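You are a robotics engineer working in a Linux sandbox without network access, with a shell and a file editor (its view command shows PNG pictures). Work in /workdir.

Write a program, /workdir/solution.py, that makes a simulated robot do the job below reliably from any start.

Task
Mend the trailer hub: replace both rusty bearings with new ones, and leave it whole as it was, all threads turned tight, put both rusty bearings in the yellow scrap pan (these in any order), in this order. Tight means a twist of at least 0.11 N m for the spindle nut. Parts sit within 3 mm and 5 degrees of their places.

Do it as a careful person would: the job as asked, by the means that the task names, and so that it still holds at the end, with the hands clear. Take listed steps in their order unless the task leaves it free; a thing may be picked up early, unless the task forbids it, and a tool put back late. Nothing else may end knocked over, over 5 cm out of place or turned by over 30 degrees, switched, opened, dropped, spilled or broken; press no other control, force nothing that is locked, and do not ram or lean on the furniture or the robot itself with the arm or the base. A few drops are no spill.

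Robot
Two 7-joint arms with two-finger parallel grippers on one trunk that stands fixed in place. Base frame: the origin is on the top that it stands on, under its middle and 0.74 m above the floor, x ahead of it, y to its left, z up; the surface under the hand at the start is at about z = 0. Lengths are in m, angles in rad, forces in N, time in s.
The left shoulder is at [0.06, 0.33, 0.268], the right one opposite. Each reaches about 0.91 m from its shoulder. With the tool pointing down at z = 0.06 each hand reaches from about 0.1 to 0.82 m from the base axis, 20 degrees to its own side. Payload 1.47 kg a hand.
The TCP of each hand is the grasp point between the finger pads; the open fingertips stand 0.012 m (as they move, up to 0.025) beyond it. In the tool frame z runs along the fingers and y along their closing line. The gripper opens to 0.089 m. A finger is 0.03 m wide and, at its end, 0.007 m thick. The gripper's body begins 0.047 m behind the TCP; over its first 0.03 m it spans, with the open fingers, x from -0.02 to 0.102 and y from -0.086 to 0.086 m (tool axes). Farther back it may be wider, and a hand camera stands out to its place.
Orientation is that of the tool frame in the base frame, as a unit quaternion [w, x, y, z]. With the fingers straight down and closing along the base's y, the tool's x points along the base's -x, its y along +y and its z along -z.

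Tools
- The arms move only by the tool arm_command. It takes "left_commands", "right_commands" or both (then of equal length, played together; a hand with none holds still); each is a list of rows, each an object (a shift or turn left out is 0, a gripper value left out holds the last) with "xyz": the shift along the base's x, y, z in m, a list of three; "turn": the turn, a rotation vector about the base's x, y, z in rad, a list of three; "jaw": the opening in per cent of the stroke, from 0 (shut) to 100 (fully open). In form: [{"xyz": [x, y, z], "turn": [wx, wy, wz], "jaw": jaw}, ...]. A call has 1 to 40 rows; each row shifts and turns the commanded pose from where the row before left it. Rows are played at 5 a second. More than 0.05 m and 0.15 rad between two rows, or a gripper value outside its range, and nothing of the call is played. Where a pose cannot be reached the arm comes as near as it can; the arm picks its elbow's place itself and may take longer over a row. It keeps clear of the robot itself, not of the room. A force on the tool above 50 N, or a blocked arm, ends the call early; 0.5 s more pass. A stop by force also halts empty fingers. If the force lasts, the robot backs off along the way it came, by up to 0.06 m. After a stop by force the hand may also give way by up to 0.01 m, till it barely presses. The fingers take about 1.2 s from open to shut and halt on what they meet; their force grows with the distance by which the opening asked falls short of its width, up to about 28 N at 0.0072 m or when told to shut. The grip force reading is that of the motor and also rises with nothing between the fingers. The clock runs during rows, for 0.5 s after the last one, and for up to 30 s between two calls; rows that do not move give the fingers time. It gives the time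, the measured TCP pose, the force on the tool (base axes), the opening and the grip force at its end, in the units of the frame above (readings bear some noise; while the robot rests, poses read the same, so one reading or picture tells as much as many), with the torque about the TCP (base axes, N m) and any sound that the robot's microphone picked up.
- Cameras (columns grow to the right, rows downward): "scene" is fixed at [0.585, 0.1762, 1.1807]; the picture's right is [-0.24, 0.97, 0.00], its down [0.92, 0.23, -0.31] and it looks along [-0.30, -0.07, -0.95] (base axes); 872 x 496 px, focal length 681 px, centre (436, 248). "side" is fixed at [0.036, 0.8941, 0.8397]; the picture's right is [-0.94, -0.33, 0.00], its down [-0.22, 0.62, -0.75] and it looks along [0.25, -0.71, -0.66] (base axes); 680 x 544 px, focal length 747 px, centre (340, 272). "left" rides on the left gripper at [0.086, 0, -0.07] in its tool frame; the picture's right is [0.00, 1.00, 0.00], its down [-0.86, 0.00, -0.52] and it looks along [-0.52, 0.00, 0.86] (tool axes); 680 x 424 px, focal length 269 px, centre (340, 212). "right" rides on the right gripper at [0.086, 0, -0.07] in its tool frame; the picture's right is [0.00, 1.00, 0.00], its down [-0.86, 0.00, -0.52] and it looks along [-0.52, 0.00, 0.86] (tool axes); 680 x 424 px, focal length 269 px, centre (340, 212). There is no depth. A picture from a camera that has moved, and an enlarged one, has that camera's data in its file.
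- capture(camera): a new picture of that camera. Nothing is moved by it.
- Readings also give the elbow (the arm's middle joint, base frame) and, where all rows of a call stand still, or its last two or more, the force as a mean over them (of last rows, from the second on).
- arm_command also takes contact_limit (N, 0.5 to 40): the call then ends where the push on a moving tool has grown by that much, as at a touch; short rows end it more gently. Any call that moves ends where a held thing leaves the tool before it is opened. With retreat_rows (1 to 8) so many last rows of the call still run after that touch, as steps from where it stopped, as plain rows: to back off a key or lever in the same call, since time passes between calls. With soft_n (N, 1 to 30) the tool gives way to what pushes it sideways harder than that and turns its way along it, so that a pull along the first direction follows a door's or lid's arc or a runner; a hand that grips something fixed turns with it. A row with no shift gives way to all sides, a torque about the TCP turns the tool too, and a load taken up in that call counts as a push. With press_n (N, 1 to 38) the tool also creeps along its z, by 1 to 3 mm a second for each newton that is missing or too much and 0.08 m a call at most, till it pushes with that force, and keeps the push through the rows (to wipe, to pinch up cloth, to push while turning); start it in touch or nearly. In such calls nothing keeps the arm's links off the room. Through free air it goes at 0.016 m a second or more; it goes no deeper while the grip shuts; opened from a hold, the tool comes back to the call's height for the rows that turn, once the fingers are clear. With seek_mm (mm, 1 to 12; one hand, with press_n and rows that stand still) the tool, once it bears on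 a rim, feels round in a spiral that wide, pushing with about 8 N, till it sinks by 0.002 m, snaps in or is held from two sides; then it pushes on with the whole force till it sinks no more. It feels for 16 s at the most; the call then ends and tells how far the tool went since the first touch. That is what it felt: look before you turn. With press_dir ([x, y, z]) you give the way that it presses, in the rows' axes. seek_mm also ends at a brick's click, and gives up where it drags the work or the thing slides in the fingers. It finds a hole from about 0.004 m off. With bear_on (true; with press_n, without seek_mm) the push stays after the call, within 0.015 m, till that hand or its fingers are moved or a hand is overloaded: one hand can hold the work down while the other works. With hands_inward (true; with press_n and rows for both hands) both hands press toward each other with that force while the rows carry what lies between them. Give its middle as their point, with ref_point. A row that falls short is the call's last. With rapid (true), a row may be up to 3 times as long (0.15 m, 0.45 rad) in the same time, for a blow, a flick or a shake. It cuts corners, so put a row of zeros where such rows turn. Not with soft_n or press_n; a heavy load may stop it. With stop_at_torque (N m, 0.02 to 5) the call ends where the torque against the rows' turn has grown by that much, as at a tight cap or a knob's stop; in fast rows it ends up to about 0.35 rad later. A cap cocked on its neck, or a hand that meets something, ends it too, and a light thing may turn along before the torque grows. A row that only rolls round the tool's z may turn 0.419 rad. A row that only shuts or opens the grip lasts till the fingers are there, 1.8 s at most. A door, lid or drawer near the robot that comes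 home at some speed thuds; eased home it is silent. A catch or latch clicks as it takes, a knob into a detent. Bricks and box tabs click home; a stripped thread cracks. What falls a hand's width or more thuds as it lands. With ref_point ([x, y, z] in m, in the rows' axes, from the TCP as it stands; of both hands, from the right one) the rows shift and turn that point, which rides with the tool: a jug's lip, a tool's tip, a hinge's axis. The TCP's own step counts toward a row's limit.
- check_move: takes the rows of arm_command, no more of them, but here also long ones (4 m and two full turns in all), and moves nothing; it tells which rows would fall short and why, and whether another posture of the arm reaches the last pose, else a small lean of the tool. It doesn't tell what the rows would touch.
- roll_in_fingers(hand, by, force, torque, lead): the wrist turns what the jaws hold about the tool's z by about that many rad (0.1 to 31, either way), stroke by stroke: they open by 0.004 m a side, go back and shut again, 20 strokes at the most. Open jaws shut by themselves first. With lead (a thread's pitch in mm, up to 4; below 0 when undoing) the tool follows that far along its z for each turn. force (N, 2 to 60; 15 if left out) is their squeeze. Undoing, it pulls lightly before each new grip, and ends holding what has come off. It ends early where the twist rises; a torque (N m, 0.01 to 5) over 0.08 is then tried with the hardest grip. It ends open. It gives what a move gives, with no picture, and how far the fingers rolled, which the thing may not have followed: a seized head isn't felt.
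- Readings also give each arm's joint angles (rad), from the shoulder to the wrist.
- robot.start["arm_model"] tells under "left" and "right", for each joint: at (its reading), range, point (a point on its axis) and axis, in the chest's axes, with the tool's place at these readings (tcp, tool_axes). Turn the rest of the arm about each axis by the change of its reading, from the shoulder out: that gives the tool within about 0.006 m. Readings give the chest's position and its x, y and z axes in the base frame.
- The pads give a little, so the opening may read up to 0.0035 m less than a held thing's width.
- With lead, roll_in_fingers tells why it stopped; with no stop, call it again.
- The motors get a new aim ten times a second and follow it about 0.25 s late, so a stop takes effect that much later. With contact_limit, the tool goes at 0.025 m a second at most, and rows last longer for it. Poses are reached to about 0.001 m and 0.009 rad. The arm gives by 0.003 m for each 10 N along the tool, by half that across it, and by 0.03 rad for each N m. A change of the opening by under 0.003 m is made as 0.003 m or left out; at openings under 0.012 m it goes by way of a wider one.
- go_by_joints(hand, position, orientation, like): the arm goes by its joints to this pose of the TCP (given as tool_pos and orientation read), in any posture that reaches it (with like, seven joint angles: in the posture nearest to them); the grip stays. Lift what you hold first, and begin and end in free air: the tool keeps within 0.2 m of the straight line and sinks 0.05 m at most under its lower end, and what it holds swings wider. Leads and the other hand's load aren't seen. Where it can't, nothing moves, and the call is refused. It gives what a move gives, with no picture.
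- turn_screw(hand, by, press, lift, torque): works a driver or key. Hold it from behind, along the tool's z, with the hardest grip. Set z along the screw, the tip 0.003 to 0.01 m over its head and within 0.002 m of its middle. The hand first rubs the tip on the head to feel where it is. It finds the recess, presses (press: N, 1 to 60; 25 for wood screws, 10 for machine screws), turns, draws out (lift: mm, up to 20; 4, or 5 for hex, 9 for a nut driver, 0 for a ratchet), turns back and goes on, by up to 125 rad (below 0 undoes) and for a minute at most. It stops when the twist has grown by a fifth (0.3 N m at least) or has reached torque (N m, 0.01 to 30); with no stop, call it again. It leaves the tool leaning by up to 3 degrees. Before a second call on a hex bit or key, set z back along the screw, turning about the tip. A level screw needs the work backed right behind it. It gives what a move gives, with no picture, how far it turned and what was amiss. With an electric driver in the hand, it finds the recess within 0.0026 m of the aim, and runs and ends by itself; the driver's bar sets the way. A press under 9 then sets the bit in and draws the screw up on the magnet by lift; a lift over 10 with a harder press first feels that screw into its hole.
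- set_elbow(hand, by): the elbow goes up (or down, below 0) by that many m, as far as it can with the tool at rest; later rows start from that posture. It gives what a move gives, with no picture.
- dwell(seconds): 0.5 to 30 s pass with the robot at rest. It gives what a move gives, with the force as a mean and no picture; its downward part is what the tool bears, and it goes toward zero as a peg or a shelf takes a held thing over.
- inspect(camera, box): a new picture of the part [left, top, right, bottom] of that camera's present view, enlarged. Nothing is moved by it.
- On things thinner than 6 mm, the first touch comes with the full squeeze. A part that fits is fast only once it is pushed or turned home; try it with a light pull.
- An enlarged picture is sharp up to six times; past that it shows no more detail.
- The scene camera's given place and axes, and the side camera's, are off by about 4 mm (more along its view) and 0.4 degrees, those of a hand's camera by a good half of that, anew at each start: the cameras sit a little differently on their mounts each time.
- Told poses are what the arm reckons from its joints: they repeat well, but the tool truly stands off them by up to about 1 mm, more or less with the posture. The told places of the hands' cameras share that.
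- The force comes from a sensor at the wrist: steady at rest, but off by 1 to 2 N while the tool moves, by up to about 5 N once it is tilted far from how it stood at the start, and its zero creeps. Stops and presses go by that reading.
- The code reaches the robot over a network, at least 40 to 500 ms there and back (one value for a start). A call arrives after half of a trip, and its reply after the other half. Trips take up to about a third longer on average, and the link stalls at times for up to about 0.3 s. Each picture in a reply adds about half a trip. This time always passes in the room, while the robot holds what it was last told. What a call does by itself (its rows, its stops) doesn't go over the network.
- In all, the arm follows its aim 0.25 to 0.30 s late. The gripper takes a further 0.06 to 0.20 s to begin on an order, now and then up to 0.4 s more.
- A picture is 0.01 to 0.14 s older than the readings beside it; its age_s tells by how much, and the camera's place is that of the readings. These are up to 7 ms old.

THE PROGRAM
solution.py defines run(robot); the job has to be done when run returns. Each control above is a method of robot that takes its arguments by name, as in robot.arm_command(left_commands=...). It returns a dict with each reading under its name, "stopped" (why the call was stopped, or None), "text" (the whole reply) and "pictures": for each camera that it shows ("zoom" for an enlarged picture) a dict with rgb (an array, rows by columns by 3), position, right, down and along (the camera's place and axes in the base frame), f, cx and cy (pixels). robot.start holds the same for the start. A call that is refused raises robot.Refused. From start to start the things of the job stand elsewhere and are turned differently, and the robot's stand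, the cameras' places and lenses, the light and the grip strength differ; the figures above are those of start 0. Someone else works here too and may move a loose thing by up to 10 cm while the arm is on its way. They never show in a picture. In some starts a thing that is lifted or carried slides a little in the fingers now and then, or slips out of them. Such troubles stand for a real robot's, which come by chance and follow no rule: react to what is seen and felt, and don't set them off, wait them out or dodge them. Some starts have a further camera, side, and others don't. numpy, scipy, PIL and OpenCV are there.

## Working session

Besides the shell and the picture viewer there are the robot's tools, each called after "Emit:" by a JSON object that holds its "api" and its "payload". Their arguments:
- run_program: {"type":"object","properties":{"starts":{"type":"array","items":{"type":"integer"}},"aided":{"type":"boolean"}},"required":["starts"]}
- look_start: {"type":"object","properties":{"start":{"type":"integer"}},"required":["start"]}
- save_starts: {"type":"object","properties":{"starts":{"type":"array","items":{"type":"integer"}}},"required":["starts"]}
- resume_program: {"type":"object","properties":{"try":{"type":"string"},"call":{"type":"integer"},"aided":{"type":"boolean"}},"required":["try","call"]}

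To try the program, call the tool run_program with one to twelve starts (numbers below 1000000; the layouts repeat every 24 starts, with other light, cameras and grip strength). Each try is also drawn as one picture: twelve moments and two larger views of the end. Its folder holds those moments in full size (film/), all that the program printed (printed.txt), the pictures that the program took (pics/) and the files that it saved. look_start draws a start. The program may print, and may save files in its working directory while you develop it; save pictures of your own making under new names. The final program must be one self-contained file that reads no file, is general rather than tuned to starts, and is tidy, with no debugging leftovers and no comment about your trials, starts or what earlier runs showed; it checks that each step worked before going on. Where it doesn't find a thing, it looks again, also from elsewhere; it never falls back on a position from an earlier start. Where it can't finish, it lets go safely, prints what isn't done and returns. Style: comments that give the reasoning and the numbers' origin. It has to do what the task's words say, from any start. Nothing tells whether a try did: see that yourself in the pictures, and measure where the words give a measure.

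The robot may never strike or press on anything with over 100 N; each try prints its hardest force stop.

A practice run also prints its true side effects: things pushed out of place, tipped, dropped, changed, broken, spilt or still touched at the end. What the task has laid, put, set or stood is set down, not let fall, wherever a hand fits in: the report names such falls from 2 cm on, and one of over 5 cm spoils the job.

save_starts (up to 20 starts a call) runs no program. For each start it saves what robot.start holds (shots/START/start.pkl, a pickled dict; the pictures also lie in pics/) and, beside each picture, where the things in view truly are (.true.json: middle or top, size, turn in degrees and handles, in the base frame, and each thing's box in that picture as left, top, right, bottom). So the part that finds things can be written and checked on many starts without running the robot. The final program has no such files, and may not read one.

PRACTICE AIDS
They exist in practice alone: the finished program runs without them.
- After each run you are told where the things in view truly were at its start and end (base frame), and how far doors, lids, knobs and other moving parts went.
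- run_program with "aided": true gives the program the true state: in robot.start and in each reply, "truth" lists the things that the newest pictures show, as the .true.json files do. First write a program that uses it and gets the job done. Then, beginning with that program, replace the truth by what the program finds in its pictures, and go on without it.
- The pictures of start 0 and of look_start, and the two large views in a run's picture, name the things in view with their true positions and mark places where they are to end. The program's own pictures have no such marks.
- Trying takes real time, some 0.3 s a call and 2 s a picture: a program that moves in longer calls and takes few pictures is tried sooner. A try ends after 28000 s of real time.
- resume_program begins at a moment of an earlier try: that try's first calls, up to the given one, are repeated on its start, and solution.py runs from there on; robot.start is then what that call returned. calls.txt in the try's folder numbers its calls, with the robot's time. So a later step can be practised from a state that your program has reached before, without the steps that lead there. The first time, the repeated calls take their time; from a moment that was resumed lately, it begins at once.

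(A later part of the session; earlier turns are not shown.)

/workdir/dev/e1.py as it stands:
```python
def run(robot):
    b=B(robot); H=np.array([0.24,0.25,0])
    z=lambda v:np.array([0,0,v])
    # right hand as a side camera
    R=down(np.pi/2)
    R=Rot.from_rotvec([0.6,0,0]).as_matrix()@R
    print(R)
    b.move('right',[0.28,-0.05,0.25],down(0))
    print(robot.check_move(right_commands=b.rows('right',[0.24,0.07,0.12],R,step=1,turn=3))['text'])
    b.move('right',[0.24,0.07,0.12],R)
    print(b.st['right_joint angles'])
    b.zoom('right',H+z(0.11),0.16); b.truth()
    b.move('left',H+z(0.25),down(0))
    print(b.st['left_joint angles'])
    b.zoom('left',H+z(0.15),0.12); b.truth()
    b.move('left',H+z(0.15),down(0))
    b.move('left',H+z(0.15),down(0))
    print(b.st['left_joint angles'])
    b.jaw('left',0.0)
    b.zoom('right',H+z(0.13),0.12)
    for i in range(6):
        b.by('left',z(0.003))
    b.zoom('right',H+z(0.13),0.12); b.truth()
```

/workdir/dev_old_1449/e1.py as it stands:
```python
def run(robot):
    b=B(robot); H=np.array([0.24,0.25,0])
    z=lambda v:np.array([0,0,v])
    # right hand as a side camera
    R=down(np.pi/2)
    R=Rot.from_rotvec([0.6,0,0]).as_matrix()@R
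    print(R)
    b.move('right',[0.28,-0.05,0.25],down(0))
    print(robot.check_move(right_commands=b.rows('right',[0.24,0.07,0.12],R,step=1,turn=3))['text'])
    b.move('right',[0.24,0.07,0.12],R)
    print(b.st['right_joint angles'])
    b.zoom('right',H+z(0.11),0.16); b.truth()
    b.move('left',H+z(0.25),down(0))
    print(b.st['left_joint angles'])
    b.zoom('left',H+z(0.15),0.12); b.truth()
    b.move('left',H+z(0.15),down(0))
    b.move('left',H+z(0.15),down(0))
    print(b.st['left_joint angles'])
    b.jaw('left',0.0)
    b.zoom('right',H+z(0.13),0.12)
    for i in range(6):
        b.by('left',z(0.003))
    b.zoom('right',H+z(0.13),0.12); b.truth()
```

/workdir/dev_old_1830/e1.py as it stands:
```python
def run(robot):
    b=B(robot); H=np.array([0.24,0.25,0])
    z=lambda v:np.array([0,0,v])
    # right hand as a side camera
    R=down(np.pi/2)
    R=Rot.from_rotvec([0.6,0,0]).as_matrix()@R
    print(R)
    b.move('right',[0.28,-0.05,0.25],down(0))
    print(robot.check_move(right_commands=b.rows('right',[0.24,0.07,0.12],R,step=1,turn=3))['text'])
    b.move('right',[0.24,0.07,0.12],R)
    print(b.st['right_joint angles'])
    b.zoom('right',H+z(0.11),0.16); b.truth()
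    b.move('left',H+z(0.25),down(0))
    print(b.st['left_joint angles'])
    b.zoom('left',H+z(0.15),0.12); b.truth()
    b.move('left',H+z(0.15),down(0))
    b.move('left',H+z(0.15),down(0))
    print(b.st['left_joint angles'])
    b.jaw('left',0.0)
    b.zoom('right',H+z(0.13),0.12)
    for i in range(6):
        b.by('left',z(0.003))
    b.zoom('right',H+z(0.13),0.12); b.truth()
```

```bash
cd /workdir; ls; ls dev; wc -l dev/p*.py; cat dev/mk.sh; cat dev/ed.py; cat dev/dbg.py
```

```text
dev
dev_old_1449
dev_old_1830
pics
runs
shots
solution.py
start0
bundle.py
dbg.py
e1.py
e10.py
e11.py
e12.py
e13.py
e14.py
e2.py
e3.py
e4.py
e5.py
e6.py
e7.py
e8.py
e9.py
ed.py
lib0.py
mk.sh
mont.py
p1_geom.py
p2_vision.py
p3_parts.py
p4_arm.py
p5_search.py
p6_bench.py
p7_look.py
p8_job.py
pp.sh
t1.py
t10.py
t11.py
t12.py
t2.py
t3.py
t4.py
t5.py
t6.py
t7.py
t8.py
t9.py
tools.py
tr.sh
  237 dev/p1_geom.py
  291 dev/p2_vision.py
   32 dev/p3_parts.py
  214 dev/p4_arm.py
  115 dev/p5_search.py
  134 dev/p6_bench.py
  280 dev/p7_look.py
  477 dev/p8_job.py
 1780 total
#!/bin/bash
# usage: mk.sh [final] [extra pieces]
cd /workdir/dev
P="p1_geom.py p2_vision.py p3_parts.py p4_arm.py p5_search.py p6_bench.py p7_look.py p8_job.py"
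if [ "$1" = final ]; then cat $P | grep -v '#DBG' > ../solution.py; else cat $P dbg.py "$@" > ../solution.py; fi
cd /tmp && python3 -m pyflakes /workdir/solution.py 2>/dev/null; python3 -c "import ast;ast.parse(open('/workdir/solution.py').read())"; wc -l /workdir/solution.py
def sub(f, a, b, n=1):
    f='/workdir/dev/'+f; s=open(f).read()
    assert s.count(a)>=1, ('missing', f, a[:70])
    assert n is None or s.count(a)==n, ('count', s.count(a), a[:70])
    open(f,'w').write(s.replace(a,b))
def between(f, a, b, new):
    f='/workdir/dev/'+f; s=open(f).read(); i=s.index(a); j=s.index(b,i) if b else len(s)
    open(f,'w').write(s[:i]+new+s[j:])


import time as _time
np.set_printoptions(precision=3, suppress=True, linewidth=200)
_LOG=open('trace.txt','w'); _SEEN={}
def log(*a): print(*a,file=_LOG,flush=True)
TRIES=3; _T0=_time.time()
def trace(arm, reply, rows, options):
    if reply['time']>2200: raise Stuck('time')
    extra=[l[:150] for l in reply['text'].split('\n') if not l.startswith(('left_','right_','time','chest','left joints','right joints'))]
    d=np.sum([r.get('xyz',[0,0,0]) for r in rows],0)*1000; w=np.sum([r.get('turn',[0,0,0]) for r in rows],0)
    log(f"    t{reply['time']:.0f}/{_time.time()-_T0:.0f} {arm.name[0]} n{len(rows)} d{np.round(d,1)} w{w[2]:.2f} {round(rows[0]['jaw']*.89,1) if 'jaw' in rows[0] else ''} {list(options.values()) or ''} -> {np.round(arm.pose.p*1000,1)} hd{heading(arm.pose):.2f} F{arm.force} T{arm.torque[2]} w{arm.width*1000:.1f} j{np.round(arm.joints,1)}", extra or '')
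def spy(robot, cam, names=''):
    if 'truth' not in robot.start: return
    r=robot.capture(camera=cam); T=r.get('truth',[]); T=T['things'] if isinstance(T,dict) else T
    for t in T:
        k=(t['name'],tuple(t.get('centre',t.get('top'))),t.get('yaw'),t.get('tilt'))
        if k not in _SEEN and (not names or any(n in t['name'] for n in names.split())):
            _SEEN[k]=1; log('      TRUTH',*k)
```

```bash
cat /tmp/e1.py
```

```text
import sys; sys.path.insert(0,'/workdir/dev')
from ed import *
f='/workdir/dev/p4_arm.py'
sub(f,'''class Stuck(Exception):''','''class OutOfReach(Trouble):
    """The arm does not get to a pose."""


class Stuck(Exception):''')
sub(f,'''raise Trouble(f"the {self.name} hand fell short of its place")''','''raise OutOfReach(f"the {self.name} hand fell short of its place")''')
sub(f,'''        self.joints = reply[self.name + "_joint angles"]
''','''        self.joints = reply[self.name + "_joint angles"]
        self.snapped |= "snap" in reply["text"]
''')
sub(f,'''        self.side = np.sign(self.foot[1])
''','''        self.side = np.sign(self.foot[1])
        self.posts = np.array([self.foot, self.foot * [1, -1], (0, 0)])   # both arms' feet and the mast between them
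        self.snapped = False    # whether a snap has been heard since this was last cleared
''')
between(f,'''    def strain(self, tool):''','''    def path(self, goal):''','''    def strain(self, tool):
        """How awkward a pose is, from 0.

        It counts the tool's lean, the last joint's turn, a wrist too near or too far, and a hand too near a post:
        the robot keeps it 0.07 m off their middles.
        """
        reach = np.linalg.norm((tool.p - 0.2 * tool.axis)[:2] - self.foot)
        winding = abs(self.winding(tool))
        room = np.linalg.norm(tool.to_world(self.OUTLINE)[:, None, :2] - self.posts, axis=2).min()
        return (np.pi - tool.tilt + 0.1 * winding ** 2 + 20 * max(winding - 2.4, 0)
                + 30 * max(0.22 - reach, 0) + 15 * max(reach - 0.55, 0) + 100 * max(0.085 - room, 0))

''')
sub(f,'''    EYE = np.array([0.086, 0, -0.07])         # the camera's place in the tool frame
''','''    EYE = np.array([0.086, 0, -0.07])         # the camera's place in the tool frame
    # The points of the hand that stand out most: fingertips, knuckles, camera and plug.
    OUTLINE = np.array([(0, 0, 12), (0, 80, -60), (0, -80, -60), (105, 0, -80), (-55, 0, -100)]) * MM
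''')

f='/workdir/dev/p7_look.py'
sub(f,'''class Surveyor:''','''# The hands stay out of these boxes (low, high): all that lies beyond the table's far edge, and the space over its
# far left, where a wall cabinet juts out from 0.5 m up.
FURNITURE = [((0.72, -2, -1), (2, 2, 2)), ((0.55, 0.25, 0.46), (2, 0.65, 2))]


class Surveyor:''')
sub(f,'''        Any loose part may have been moved, so the hump clears the tallest of them everywhere.
        """''','''        Any loose part may have been moved, so the hump clears the tallest of them everywhere.
        """''')
sub(f,'''        tallest = max([0.04] + [part.pose.p[2] + part.shape.top for part in self.bench.loose])
        relief.heights = np.maximum(relief.heights, tallest)
''','''        relief.heights = np.maximum(relief.heights, self.bench.tallest())
''')
between(f,'''    def park(self, *arms):''','''    def make_ready(self, arm):''','''    def may_go(self, arm, goal):
        poses, cloud = self.route(arm, goal), thinned(arm.cloud(), 1500)
        points = np.vstack([pose.to_world(cloud) for pose in poses])
        return all(box_distance(points, *box).min() > 0 for box in FURNITURE) and arm.can_follow(poses)

    def park(self, *arms):
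        """Take arms out to their sides, clear of the work and of the fixed camera's view, in their plain posture."""
        for arm in arms:
            rest = Pose([0.38, 0.6 * arm.side, 0.4], tool_axes(np.pi))
            if np.linalg.norm(arm.pose.p - rest.p) > 0.02:
                with contextlib.suppress(OutOfReach):
                    self.travel(arm, rest)
            if arm.contorted or np.linalg.norm(arm.pose.p - rest.p) > 0.02:
                # By its joints the hand swings up to 0.2 m wide, so that is done beside the table, with room all round.
                beside = Pose([0.1, 0.68 * arm.side, 0.4], tool_axes(-1.7 * arm.side))
                with contextlib.suppress(OutOfReach):
                    self.travel(arm, beside)
                arm.go_by_joints(beside)
                self.travel(arm, rest)

''')
sub(f,'''if arm.can_follow(self.route(arm, tool)):''','''if self.may_go(arm, tool):''')
between(f,'''    def look_at(self, point,''','''    def overviews(self):''','''    def look_at(self, point, size, arms, distance=0.08, besides=None):
        """Bring a hand's camera to a point and take a picture, as (arm, view); besides is a view to differ from."""
        relief, cloud, bodies = self.bench.relief(15 * MM), hand_points(Arm.STROKE), self.bench.bodies()
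        options = []
        # The camera looks in under the hand, so in a tight spot the hand can stand back by some 50 mm.
        for yaw, lean, back in itertools.product(np.arange(12) * np.pi / 6, (0, 0.4, -0.3), (0, 0.05)):
            tool = Pose(point + tool_axes(yaw, lean) @ [back, 0, -distance - back / 2], tool_axes(yaw, lean))
            lift = max(30 * MM - relief.gap(tool.to_world(cloud)), 0)
            eye = tool.raised(lift).to_world(Arm.EYE)
            hidden = not unhidden(point[None] + 12 * MM * UP, eye, bodies)[0]
            if besides is None or unit(eye - point) @ unit(besides.camera().p - point) < np.cos(0.65):
                options.append((20 * lift + 10 * back + 3 * hidden, tool.raised(lift)))
        choice = self.choose(arms, options)
        if choice is None:
            raise OutOfReach("no hand gets a view of a place")
        self.go(*choice)
        return choice[0], choice[0].look(point, size)

''')
sub(f,'''(0.46, 0.36, 0.45))''','''(0.42, 0.36, 0.45))''')
between(f,'''    def examine(self, part, point):''','''        score, pose = closest_match''','''    def examine(self, part, point):
        """Look at a place from two sides, and tell whether a part lies there; if so it is known from then on."""
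        bench, size, distance = self.bench, 2 * part.shape.radius + 0.06, part.shape.radius + 0.06
        views = [self.look_at(point, size, self.arms, distance)[1]]
        views.append(self.look_at(point, size, self.arms, distance, besides=views[0])[1])
''')
sub(f,'''        part.pose = level_pose(pose.p, pose.yaw) if pose.tilt < 0.04 else pose
        bench.loose.append(part)
        return True
''','''        bench.found(part, level_pose(pose.p, pose.yaw) if pose.tilt < 0.04 else pose, bench.loose)
        return True
''')
s=open(f).read(); i=s.index('    def search(self, part):')
open(f,'w').write(s[:i]+'''    def leads(self, part):
        """Points where a part may lie, by pictures of ever farther tiles of the table from where it was last.

        The fixed camera is quick, so the hands' cameras, which also see what is hidden from it, lag by one tile.
        """
        bench = self.bench
        last = (part.pose or bench.fixtures[BOARD]).p * [1, 1, 0]
        tiles = [tile for tile in last + square_grid(1.2, 0.24) if box_distance(tile[:2], *TABLE) < 0.1]
        looks = sorted(itertools.product(tiles, (False, True)),
                       key=lambda look: np.linalg.norm(look[0] - last) + 0.3 * look[1])
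        for tile, by_hand in looks:
            tile = np.r_[np.clip(tile[:2], TABLE[0] + 0.12, TABLE[1] - 0.12), 0.02]
            try:
                view = self.look_at(tile, 0.32, self.arms, 0.25)[1] if by_hand else self.scene_view(tile, 0.32)
            except OutOfReach:
                continue
            for score, pose in sightings(view, part, tile, bench.ground(), bench.bodies(BOARD, PLATE, PAN)):
                if score > 0.25: log("  SIGHTING", part.name, by_hand, pose.p * 1000, round(pose.tilt, 2), round(score, 2))  #DBG
                if score > (0.3 if by_hand else 0.45):
                    yield pose.p

    def search(self, part):
        """Find a part that is not where it was, or has not been seen yet."""
        self.bench.lose(part)
        known = [other.pose.p for other in self.bench.loose]
        for point in self.leads(part):
            if all(np.linalg.norm(point - other) > 0.015 for other in known):
                with contextlib.suppress(OutOfReach):
                    if self.examine(part, point):
                        return
                known.append(point)
        raise Trouble(f"the {part.name} is not to be found")
''')
sub(f,'''        for part in moved:
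            bench.forget(part)
            self.search(part)
''','''        for part in moved:
            bench.lose(part)
        for part in moved:
            self.search(part)
''')
sub(f,'''            self.bench.forget(part)
            raise Trouble(f"the {part.name} is not where it was")''','''            self.bench.lose(part)
            raise Trouble(f"the {part.name} is not where it was")''')

f='/workdir/dev/p6_bench.py'
sub(f,'''        self.loose = []       # the parts that lie around; any other is in a hand, or has to be looked for
''','''        self.loose = []       # the parts that lie around
        self.lost = []        # the parts that have to be looked for; any other is in a hand
''')
between(f,'''    def forget(self, part):''','''    def parking_places(self''','''    def tallest(self):
        """How high any part may stand on the board, a lost one on its edge; the pan is lower."""
        return max([0.04] + [part.pose.p[2] + part.shape.top for part in self.loose]
                   + [MAT.high[2] + 2 * part.shape.radius for part in self.lost])

    def forget(self, part):
        for parts in (self.stack, self.loose, self.lost):
            if part in parts:
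                parts.remove(part)

    def lose(self, part):
        self.forget(part)
        self.lost.append(part)

    def found(self, part, pose, among):
        self.forget(part)
        part.pose = pose
        among.append(part)

''')
```

```bash
cd /workdir/dev; cat p1*.py p2*.py
```

```text
import contextlib
import functools
import itertools

import cv2
import numpy as np
from scipy.ndimage import maximum_filter1d
from scipy.spatial.transform import Rotation

MM = 0.001
UP = np.array([0.0, 0.0, 1.0])


# ---------------------------------------------------------------- poses

def unit(v):
    return v / (np.linalg.norm(v, axis=-1, keepdims=True) + 1e-12)


def turn(vector):
    return Rotation.from_rotvec(vector).as_matrix()


def turn_of(matrix):
    return Rotation.from_matrix(matrix).as_rotvec()


def wrap(angle, period=2 * np.pi):
    return (angle + period / 2) % period - period / 2


def swing(a, b):
    """The shortest rotation that takes the direction a into b."""
    axis = np.cross(a, b)
    if np.linalg.norm(axis) < 1e-9:
        axis = np.cross(a, [0.6, 0.8, 0.0]) * 1e-9
    return turn(axis / np.linalg.norm(axis) * np.arctan2(np.linalg.norm(axis), a @ b))


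class Pose:
    """A rigid frame: origin p, axes as the columns of R."""

    def __init__(self, p=(0, 0, 0), R=None):
        self.p = np.array(p, float)
        self.R = np.eye(3) if R is None else np.array(R, float)

    def __matmul__(self, other):
        return Pose(self.p + self.R @ other.p, self.R @ other.R)

    def inverse(self):
        return Pose(-self.R.T @ self.p, self.R.T)

    def to_world(self, points):
        return np.asarray(points) @ self.R.T + self.p

    def to_local(self, points):
        return (np.asarray(points) - self.p) @ self.R

    def moved(self, shift=(0, 0, 0), by=(0, 0, 0)):
        """Shifted, and turned about its own origin, both in the outer frame's axes."""
        return Pose(self.p + shift, turn(by) @ self.R)

    def raised(self, height):
        return self.moved(height * UP)

    @property
    def axis(self):
        return self.R[:, 2]

    @property
    def tilt(self):
        return float(np.arccos(np.clip(self.R[2, 2], -1, 1)))

    @property
    def yaw(self):
        x = swing(self.axis, UP) @ self.R[:, 0]
        return float(np.arctan2(x[1], x[0]))


def level_pose(p, yaw=0.0):
    return Pose(p, turn(yaw * UP))


def tool_axes(yaw, lean=0.0):
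    """Fingers down, turned about the vertical, then leant about their closing line.

    The camera stands out towards yaw + pi, and a lean above 0 lifts it.
    """
    return turn(yaw * UP) @ np.diag([-1.0, 1.0, -1.0]) @ turn([0, lean, 0])


# ---------------------------------------------------------------- shapes

def box_distance(points, low, high):
    gap = np.maximum(np.asarray(low) - points, points - np.asarray(high))
    return np.linalg.norm(np.maximum(gap, 0), axis=-1) + np.minimum(gap.max(axis=-1), 0)


def line_edge(a, b, spacing=1.5 * MM):
    """Points along a straight edge, each row as point and tangent."""
    a, b = np.array(a, float), np.array(b, float)
    n = int(np.clip(np.linalg.norm(b - a) / spacing, 2, 80))
    points = a + ((np.arange(n) + 0.5) / n)[:, None] * (b - a)
    return np.hstack([points, np.tile(unit(b - a), (n, 1))])


def placed(edges, pose):
    return np.hstack([pose.to_world(edges[:, :3]), edges[:, 3:] @ pose.R.T])


def loop_edge(corners, spacing=1.5 * MM):
    return np.vstack([line_edge(a, b, spacing) for a, b in zip(corners, np.roll(corners, -1, 0))])


def ring_edge(radius, z, most=120):
    a = np.linspace(0, 2 * np.pi, int(np.clip(4.2 * radius / MM, 12, most)), endpoint=False)
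    c, s = np.cos(a), np.sin(a)
    return np.c_[radius * c, radius * s, z + 0 * a, -s, c, 0 * a]


def wall_edges(radius, low, high, eye):
    """The two lines in which a cylinder's wall turns away from the eye."""
    if np.hypot(*eye[:2]) < 1.05 * radius:
        return []
    angles = np.arctan2(eye[1], eye[0]) + np.arccos(radius / np.hypot(*eye[:2])) * np.array([-1, 1])
    return [line_edge([x, y, low], [x, y, high]) for x, y in radius * np.c_[np.cos(angles), np.sin(angles)]]


class Turned:
    """A solid of revolution about its z axis.

    profile: its section as (radius, z) in mm, the outer wall running upward.
    marks: further circles that show on it.
    """

    CELL, MARGIN = 0.2 * MM, 30 * MM

    def __init__(self, profile, marks=()):
        self.profile = np.array(profile, float) * MM
        self.radius, self.top = self.profile.max(axis=0)
        self.foot = self.profile[:, 1].min()
        circles = [c for c in [*self.profile, *np.reshape(marks, (-1, 2)) * MM] if c[0] > 0]
        self.rims = np.vstack([ring_edge(r, z) for r, z in circles])
        sides = zip(self.profile, np.roll(self.profile, -1, 0))
        self.walls = [(a[0], a[1], b[1]) for a, b in sides if a[0] == b[0] > 0 and b[1] > a[1]]
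        section = loop_edge(np.c_[self.profile, 0 * self.profile[:, 0]])[:, :2]
        self.surface = np.vstack([ring_edge(r, z, most=240)[:, :3] for r, z in [*self.profile, *section]])
        # The signed distance is looked up in a table over (radius, z).
        self.origin = np.array([0, self.foot - self.MARGIN])
        size = ((np.array([self.radius, self.top]) + self.MARGIN - self.origin) / self.CELL).astype(int)
        solid = np.zeros(size[::-1], np.uint8)
        cv2.fillPoly(solid, [np.round((self.profile - self.origin) / self.CELL).astype(np.int32)], 1)
        self.table = self.CELL * (cv2.distanceTransform(1 - solid, cv2.DIST_L2, 5)
                                  - np.maximum(cv2.distanceTransform(solid, cv2.DIST_L2, 5) - 1, 0))

    def distance(self, points):
        cell = np.stack([np.hypot(points[..., 0], points[..., 1]), points[..., 2] - self.origin[1]], -1) / self.CELL
        inside = np.clip(cell, 0, np.array(self.table.shape[::-1]) - 1)
        index = np.round(inside).astype(int)
        return self.table[index[..., 1], index[..., 0]] + self.CELL * np.linalg.norm(cell - inside, axis=-1)

    def edges(self, eye):
        return np.vstack([self.rims] + [line for wall in self.walls for line in wall_edges(*wall, eye)])


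class Nut(Turned):
    """A hexagon with a bore; two of its flats face along y."""

    def __init__(self, flats, height, bore):
        r, h = flats / 2, height / 2
        super().__init__([(bore / 2, -h), (r * 1.155, -h), (r * 1.155, h), (bore / 2, h)])
        a = np.arange(6) * np.pi / 3
        self.apothem, self.normals = r * MM, np.c_[-np.sin(a), np.cos(a), 0 * a]
        ends = [np.c_[self.radius * np.cos(a), self.radius * np.sin(a), z + 0 * a] for z in (self.foot, self.top)]
        self.surface = self.surface[self.distance(self.surface) < 0.5 * MM]
        self.rims = np.vstack([ring_edge(bore / 2 * MM, z) for z in (self.foot, self.top)]
                              + [loop_edge(end) for end in ends] + [line_edge(*pair) for pair in zip(*ends)])

    def distance(self, points):
        return np.maximum(super().distance(points), (points @ self.normals.T).max(axis=-1) - self.apothem)

    def edges(self, eye):
        return self.rims


class Hub(Turned):
    """The hub body: turned, with four wheel studs on its flange, at 45 degrees to its x axis."""

    def __init__(self, profile, stud, pitch_radius):
        super().__init__(profile)
        self.stud = Turned(stud)
        self.seats = pitch_radius * MM * np.array(list(itertools.product((-1, 1), (-1, 1), (0,)))) / np.sqrt(2)
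        self.surface = np.vstack([self.surface] + [self.stud.surface + s for s in self.seats])

    def distance(self, points):
        folded = np.concatenate([np.abs(points[..., :2]), points[..., 2:]], -1)
        return np.minimum(super().distance(points), self.stud.distance(folded - self.seats[-1]))

    def edges(self, eye):
        return np.vstack([super().edges(eye)] + [self.stud.edges(eye - s) + np.r_[s, 0, 0, 0] for s in self.seats])


class Slab:
    """A box that shows by its upper rim; sizes in mm."""

    def __init__(self, low, high):
        self.low, self.high = np.array(low) * MM, np.array(high) * MM
        (x0, y0, _), (x1, y1, z) = self.low, self.high
        self.rims = loop_edge(np.array([(x0, y0, z), (x1, y0, z), (x1, y1, z), (x0, y1, z)]), 3 * MM)
        self.surface = np.array(list(itertools.product(np.linspace(x0, x1, int((x1 - x0) / 0.0014) + 2),
                                                       np.linspace(y0, y1, int((y1 - y0) / 0.0014) + 2), [z])))

    def distance(self, points):
        return box_distance(points, self.low, self.high)

    def edges(self, eye):
        return self.rims

    def covers(self, points, margin=0.0):
        return box_distance(points[..., :2], self.low[:2], self.high[:2]) <= margin


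class Group:
    """Several (shape, pose) members that move as one."""

    def __init__(self, members):
        self.members = members

    def surface(self):
        return np.vstack([pose.to_world(shape.surface) for shape, pose in self.members])

    def distance(self, points):
        return np.min([shape.distance(pose.to_local(points)) for shape, pose in self.members], axis=0)

    def edges(self, eye):
        return np.vstack([placed(shape.edges(pose.to_local(eye)), pose) for shape, pose in self.members])


# ---------------------------------------------------------------- the hand's own shape

def tip_reach(width):
    """How far the fingertips stand beyond the TCP: they swing on 55 mm links, from 12 mm when open."""
    return np.sqrt(0.055 ** 2 - (width / 2 - 0.009) ** 2) - 0.030


def hand_boxes(width):
    """The hand as boxes (low, high) in the tool frame, measured in pictures of it; the pads come first."""
    w, t = width / 2 / MM, tip_reach(width) / MM
    knuckle = 55 + 0.72 * w
    finger = [((-15, w, t - 9), (15, w + 7, t)),
              ((-15, w, t - 42), (15, w + 13, t - 9)),
              ((-14, w + 2, t - 54), (14, w + 26, t - 42)),
              ((-14, w + 2, t - 88), (14, knuckle, t - 54))]
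    boxes = [box for low, high in finger
             for box in ((low, high), ((low[0], -high[1], low[2]), (high[0], -low[1], high[2])))]
    boxes += [((-22, -50, -85), (28, 50, -47)),       # palm
              ((-38, -50, -160), (38, 50, -85)),      # motor
              ((-56, -17, -120), (-30, 17, -82)),     # plug
              ((-45, -45, -290), (45, 45, -160)),     # wrist
              ((38, -6, -126), (80, 6, -88)),         # camera bracket
              ((74, -15, -98), (108, 15, -64))]       # camera
    return np.array(boxes) * MM


def hand_points(width):
    """Points over the hand's surface, at most 7 mm apart: closer than the thinnest thing around, a stud."""
    clouds = []
    for low, high in hand_boxes(width):
        lines = [np.linspace(a, b, 2 + int((b - a) / 0.007)) for a, b in zip(low, high)]
        grid = np.stack(np.meshgrid(*lines), -1).reshape(-1, 3)
        clouds.append(grid[box_distance(grid, low, high) > -1e-6])
    return np.vstack(clouds)


# ---------------------------------------------------------------- pictures

# The least and most hue (degrees), saturation and brightness (as a share of the picture's median).
RED = ((-25, 0.5, 0.2), (27, 1, 9))         # the cap, and rust
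YELLOW = ((32, 0.55, 0.6), (60, 1, 9))      # the pan; the board's wood stays under a saturation of 0.5
DARK = ((-180, 0, 0.3), (180, 0.35, 0.72))  # the mat
PALE = ((-180, 0, 1.15), (180, 0.28, 9))    # the leaflet

TABLE = np.array([(0.0, -0.66), (0.74, 0.66)])  # the part of the top ahead of the trunk that the hands reach


def on_table(points):
    return box_distance(points[..., :2], *TABLE) <= 0


def lookup(image, uv):
    flat = uv.reshape(-1, 2).astype(np.float32)
    padded = np.resize(flat, (len(flat) // 1000 + 1, 1000, 2))
    values = cv2.remap(image, padded, None, cv2.INTER_LINEAR, borderMode=cv2.BORDER_CONSTANT)
    return values.reshape(-1, image.shape[2])[:len(flat)].reshape(*uv.shape[:-1], -1)


class Mount:
    """How a camera truly sits, as a shift and turn in its own axes, with what is still unsure of it."""

    def __init__(self, shift, tilt):
        self.error = np.zeros(6)
        self.covariance = np.diag([shift] * 3 + [tilt] * 3) ** 2


class View:
    """One picture with its camera, and the hand that may stand in front of it."""

    def __init__(self, picture, mount, tool=None, width=None):
        self.rgb, self.f = picture["rgb"], picture["f"]
        self.centre = np.array([picture["cx"], picture["cy"]]) - 0.5
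        axes = np.column_stack([picture["right"], picture["down"], picture["along"]])
        self.told = Pose(picture["position"], Rotation.from_matrix(axes).as_matrix())
        self.mount, self.tool, self.width = mount, tool, width
        self.size = np.array(self.rgb.shape[1::-1])
        self.fields = {}

    def camera(self, error=None):
        error = self.mount.error if error is None else error
        return self.told @ Pose(error[:3], turn(error[3:]))

    def project(self, points, error=None):
        local = self.camera(error).to_local(points)
        return self.centre + self.f * local[..., :2] / np.maximum(local[..., 2:], 1e-3)

    def painted(self, paint):
        """Which pixels have one of the colours RED, YELLOW, DARK or PALE."""
        hue, saturation, value = cv2.split(cv2.cvtColor(cv2.blur(self.rgb, (3, 3)), cv2.COLOR_RGB2HSV))
        colour = np.dstack([wrap(2.0 * hue, 360), saturation / 255, value / np.median(value)])
        return np.all((colour >= paint[0]) & (colour <= paint[1]), axis=2).astype(np.uint8)

    def share_of(self, paint, points):
        """The share of the points in view that have a colour."""
        points = points[self.shows(points)]
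        return lookup(self.painted(paint)[..., None], self.project(points)).mean() if len(points) else 0.0

    def patches(self, paint, z, least):
        """The middles, on the level z, of the largest patches of a colour that cover so many square metres."""
        _, _, stats, middles = cv2.connectedComponentsWithStats(cv2.erode(self.painted(paint), np.ones((3, 3))))
        found = [(area / self.pixels_per_metre(p) ** 2, p)
                 for area, p in zip(stats[1:, 4], self.on_plane(middles[1:], z)) if on_table(p)]
        return [p for area, p in sorted(found, key=lambda patch: -patch[0])[:3] if area > least]

    def on_plane(self, uv, z):
        camera = self.camera()
        rays = np.concatenate([(uv - self.centre) / self.f, np.ones_like(uv[..., :1])], -1) @ camera.R.T
        return camera.p + rays * (z - camera.p[2]) / np.minimum(rays[..., 2:], -1e-3)

    def pixels_per_metre(self, point):
        return self.f / max(self.camera().to_local(point)[2], 0.02)

    def box_around(self, point, size):
        """The box for an enlargement that shows so many metres from top to bottom; past six times it gains nothing."""
        half = self.size / 2 * np.clip(size * self.pixels_per_metre(point) / self.size[1], 1 / 6, 1)
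        middle = np.clip(self.project(point), half, self.size - half)
        return [int(round(v)) for v in (*(middle - half), *(middle + half))]

    def shows(self, points):
        """Whether points lie in the picture and not behind the hand's own fingers."""
        uv = self.project(points)
        seen = np.all((uv > 3) & (uv < self.size - 4), axis=-1)
        if self.tool is not None:
            eye = self.tool.to_local(self.camera().p)
            rays = self.tool.to_local(points) - eye + 1e-9
            for low, high in hand_boxes(self.width)[:9]:
                a, b = (low - eye) / rays, (high - eye) / rays
                enter = np.minimum(a, b).max(axis=-1)
                seen &= ~((enter < np.maximum(a, b).min(axis=-1)) & (enter > 0) & (enter < 0.97))
        return seen

    def thin_edges(self):
        """Edges one pixel wide, as their direction at twice its angle, so that light and dark sides count alike."""
        image = cv2.GaussianBlur(np.log(self.rgb.astype(np.float32) + 30), (0, 0), 1.2)
        gx, gy = cv2.Scharr(image, -1, 1, 0) / 32, cv2.Scharr(image, -1, 0, 1) / 32
        field = np.dstack([(gx * gx - gy * gy).sum(2), 2 * (gx * gy).sum(2)])
        power = np.linalg.norm(field, axis=2, keepdims=True)
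        angle = np.arctan2(field[..., 1], field[..., 0]) / 2
        across = np.dstack([np.cos(angle), np.sin(angle)])
        grid = np.dstack(np.meshgrid(*map(np.arange, self.size)))
        ridge = (power >= lookup(power, grid + across)) & (power > lookup(power, grid - across))
        # An edge counts by half where it is five times as steep as the picture's grain.
        grain = max(25 * np.percentile(power, 35), 0.008 ** 2)
        return (ridge * field / (power + grain)).astype(np.float32)

    def cornered(self, points, radius, known):
        """How much the edges around each point run in different directions, apart from those of known bodies."""
        field, scale = self.edge_field(1).copy(), self.pixels_per_metre(points.mean(axis=0))
        covered = np.zeros(field.shape[:2], np.uint8)
        for shape, pose in known:
            surface = pose.to_world(shape.surface)
            u, v = self.project(surface[self.shows(surface)]).round().astype(int).T
            covered[v, u] = 1
        field[cv2.dilate(covered, np.ones((int(0.006 * scale) + 1,) * 2)) > 0] = 0
        window = (int(2.2 * radius * scale),) * 2
        mixed = cv2.blur(np.linalg.norm(field, axis=2), window) - np.linalg.norm(cv2.blur(field, window), axis=2)
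        return lookup(mixed[..., None], self.project(points))[:, 0]

    def edge_field(self, blur):
        """The thin edges spread by so many pixels, scaled so that a clear straight edge peaks near 1."""
        blur = round(max(blur, 0.7), 1)
        if not self.fields:
            self.fields[0] = self.thin_edges()
        if blur not in self.fields:
            self.fields[blur] = cv2.GaussianBlur(self.fields[0], (0, 0), blur) * np.float32(blur * 2.5)
        return self.fields[blur]

    def normals(self, edges):
        """Unit normals in the picture of edge points given as rows of point and tangent."""
        along = unit(self.project(edges[:, :3] + 1e-4 * edges[:, 3:]) - self.project(edges[:, :3]))
        return np.c_[-along[:, 1], along[:, 0]]

    def response(self, uv, normals, blur):
        doubled = np.c_[normals[:, 0] ** 2 - normals[:, 1] ** 2, 2 * normals[:, 0] * normals[:, 1]]
        found = lookup(self.edge_field(blur), uv)
        return found[..., 0] * np.float32(doubled[:, 0]) + found[..., 1] * np.float32(doubled[:, 1])


RAY_STEPS = np.cumsum(np.minimum(0.4 * 1.12 ** np.arange(60), 3.0)) * MM


def unhidden(points, eye, bodies):
    """Whether the lines from points to the eye pass all (shape, pose) bodies."""
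    rays = points[:, None] + RAY_STEPS[:, None] * unit(eye - points)[:, None]
    free = np.ones(len(points), bool)
    for shape, pose in bodies:
        free[free] = shape.distance(pose.to_local(rays[free])).min(axis=1) > -0.25 * MM
    return free


def thinned(rows, most):
    return rows[np.linspace(0, len(rows) - 1, min(len(rows), most)).round().astype(int)]


def seen_edges(view, shape, pose, others=(), most=1200):
    """The edge points of a shape, in its own frame, that a view should show."""
    eye = view.camera().p
    edges = thinned(shape.edges(pose.to_local(eye)), most)
    edges = edges[view.shows(pose.to_world(edges[:, :3]))]
    return edges[unhidden(pose.to_world(edges[:, :3]), eye, [(shape, pose), *others])]


def agreement(found, normals):
    """The mean response of an outline in the direction where it is weakest, so that no straight edge passes for it."""
    angles = np.arange(4) * np.pi / 4
    weights = (normals @ [np.cos(angles), np.sin(angles)]) ** 4 + 1e-3
    return (np.clip(found, -0.3, 1) @ np.float32(weights / weights.sum(axis=0))).min(axis=-1)


def match(views, shape, pose, others=(), slack=0.25 * MM):
    """The share of a shape's visible outline that lies on edges, in the view where it is least."""
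    shares = []
    for view in views:
        edges = placed(seen_edges(view, shape, pose, others), pose)
        if len(edges) > 25:
            blur, normals = max(slack * view.pixels_per_metre(pose.p), 1.0), view.normals(edges)
            shares.append(agreement(view.response(view.project(edges[:, :3]), normals, blur), normals))
    return float(min(shares, default=0.0))


def fit(views, shape, pose, spread, others=(), windows=(1.5, 0.8, 0.4, 0.2), axes=np.eye(3), calibrate=False):
    """Pull a shape's outline onto the pictures' edges, in ever narrower windows (mm).

    spread: how far the pose may be off, as three shifts and three turns, along and about the axes.
    With calibrate, the mount of the views' camera is refined along with the pose.
    """
    mount = views[0].mount
    size = 12 if calibrate else 6
    prior = np.zeros((12, 12))
    for block in (slice(0, 3), slice(3, 6)):
        prior[block, block] = axes @ np.diag(1 / np.maximum(spread[block], 1e-5) ** 2) @ axes.T
    prior[6:, 6:] = np.linalg.inv(mount.covariance)
    prior, state = prior[:size, :size], np.zeros(size)
    stiffness = prior

    def pixels(view, edges, x):
        error = mount.error + x[6:] if calibrate else None
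        return view.project(pose.moved(x[:3], x[3:6]).to_world(edges[:, :3]), error)

    for window in windows:
        now = pose.moved(state[:3], state[3:6])
        tracks = []
        for view in views:
            edges = seen_edges(view, shape, now, others)
            if len(edges):
                normals, uv = view.normals(placed(edges, now)), pixels(view, edges, state)
                slopes = np.column_stack([((pixels(view, edges, state + 1e-5 * e) - uv) * normals).sum(1) / 1e-5
                                          for e in np.eye(size)])
                tracks.append((view, edges, normals, slopes, max(window * MM * view.pixels_per_metre(now.p), 0.8)))
        for _ in range(6):
            stiffness, pull = prior.copy(), -prior @ state
            for view, edges, normals, slopes, reach in tracks:
                offsets = np.arange(-3 * reach, 3 * reach + 0.01, min(reach / 2, 1.0))[:, None]
                found = view.response(pixels(view, edges, state) + offsets[..., None] * normals, normals, 0.7)
                found = np.maximum(found, 0) ** 2 * np.exp(-0.5 * (offsets / reach) ** 2) * (offsets[1] - offsets[0])
                total = found.sum(0) + 1e-9
                # Neighbouring points share their errors, so each counts as if it were off by 3 pixels.
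                weight = total / (total + 0.3) / 3.0 ** 2
                stiffness += slopes.T @ (slopes * weight[:, None])
                pull += slopes.T @ (weight * (found * offsets).sum(0) / total)
            state += 1.4 * np.linalg.solve(stiffness, pull)
    if calibrate:
        mount.error = mount.error + state[6:]
        mount.covariance = np.linalg.inv(stiffness)[6:, 6:]
    return pose.moved(state[:3], state[3:6])


def scan(view, shape, pose, shifts, slack, others=()):
    """How well the outline of a shape matches at each of many shifts from a pose."""
    edges = placed(thinned(seen_edges(view, shape, pose, others, 320), 120), pose)
    if len(edges) < 20:
        return np.zeros(len(shifts))
    camera = view.camera()
    x, y, z = np.float32(camera.to_local(edges[:, :3]).T)[:, None] + np.float32(shifts @ camera.R).T[..., None]
    uv = np.dstack([x, y]) * (view.f / np.maximum(z, 1e-3))[..., None] + np.float32(view.centre)
    normals = view.normals(edges)
    return agreement(view.response(uv, normals, slack * view.pixels_per_metre(pose.p)), normals)


def square_grid(reach, step):
    line = np.arange(-round(reach / step), round(reach / step) + 1) * step
    return np.array(list(itertools.product(line, line, [0.0])))


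def best_shift(views, shape, pose, reach, others=(), slack=0.6 * MM):
    """The pose, shifted in the level to where its outline matches best."""
    shifts = square_grid(reach, 1 * MM)
    scores = sum(scan(view, shape, pose, shifts, slack, others) for view in views)
    return pose.moved(shifts[np.argmax(scores)])
```

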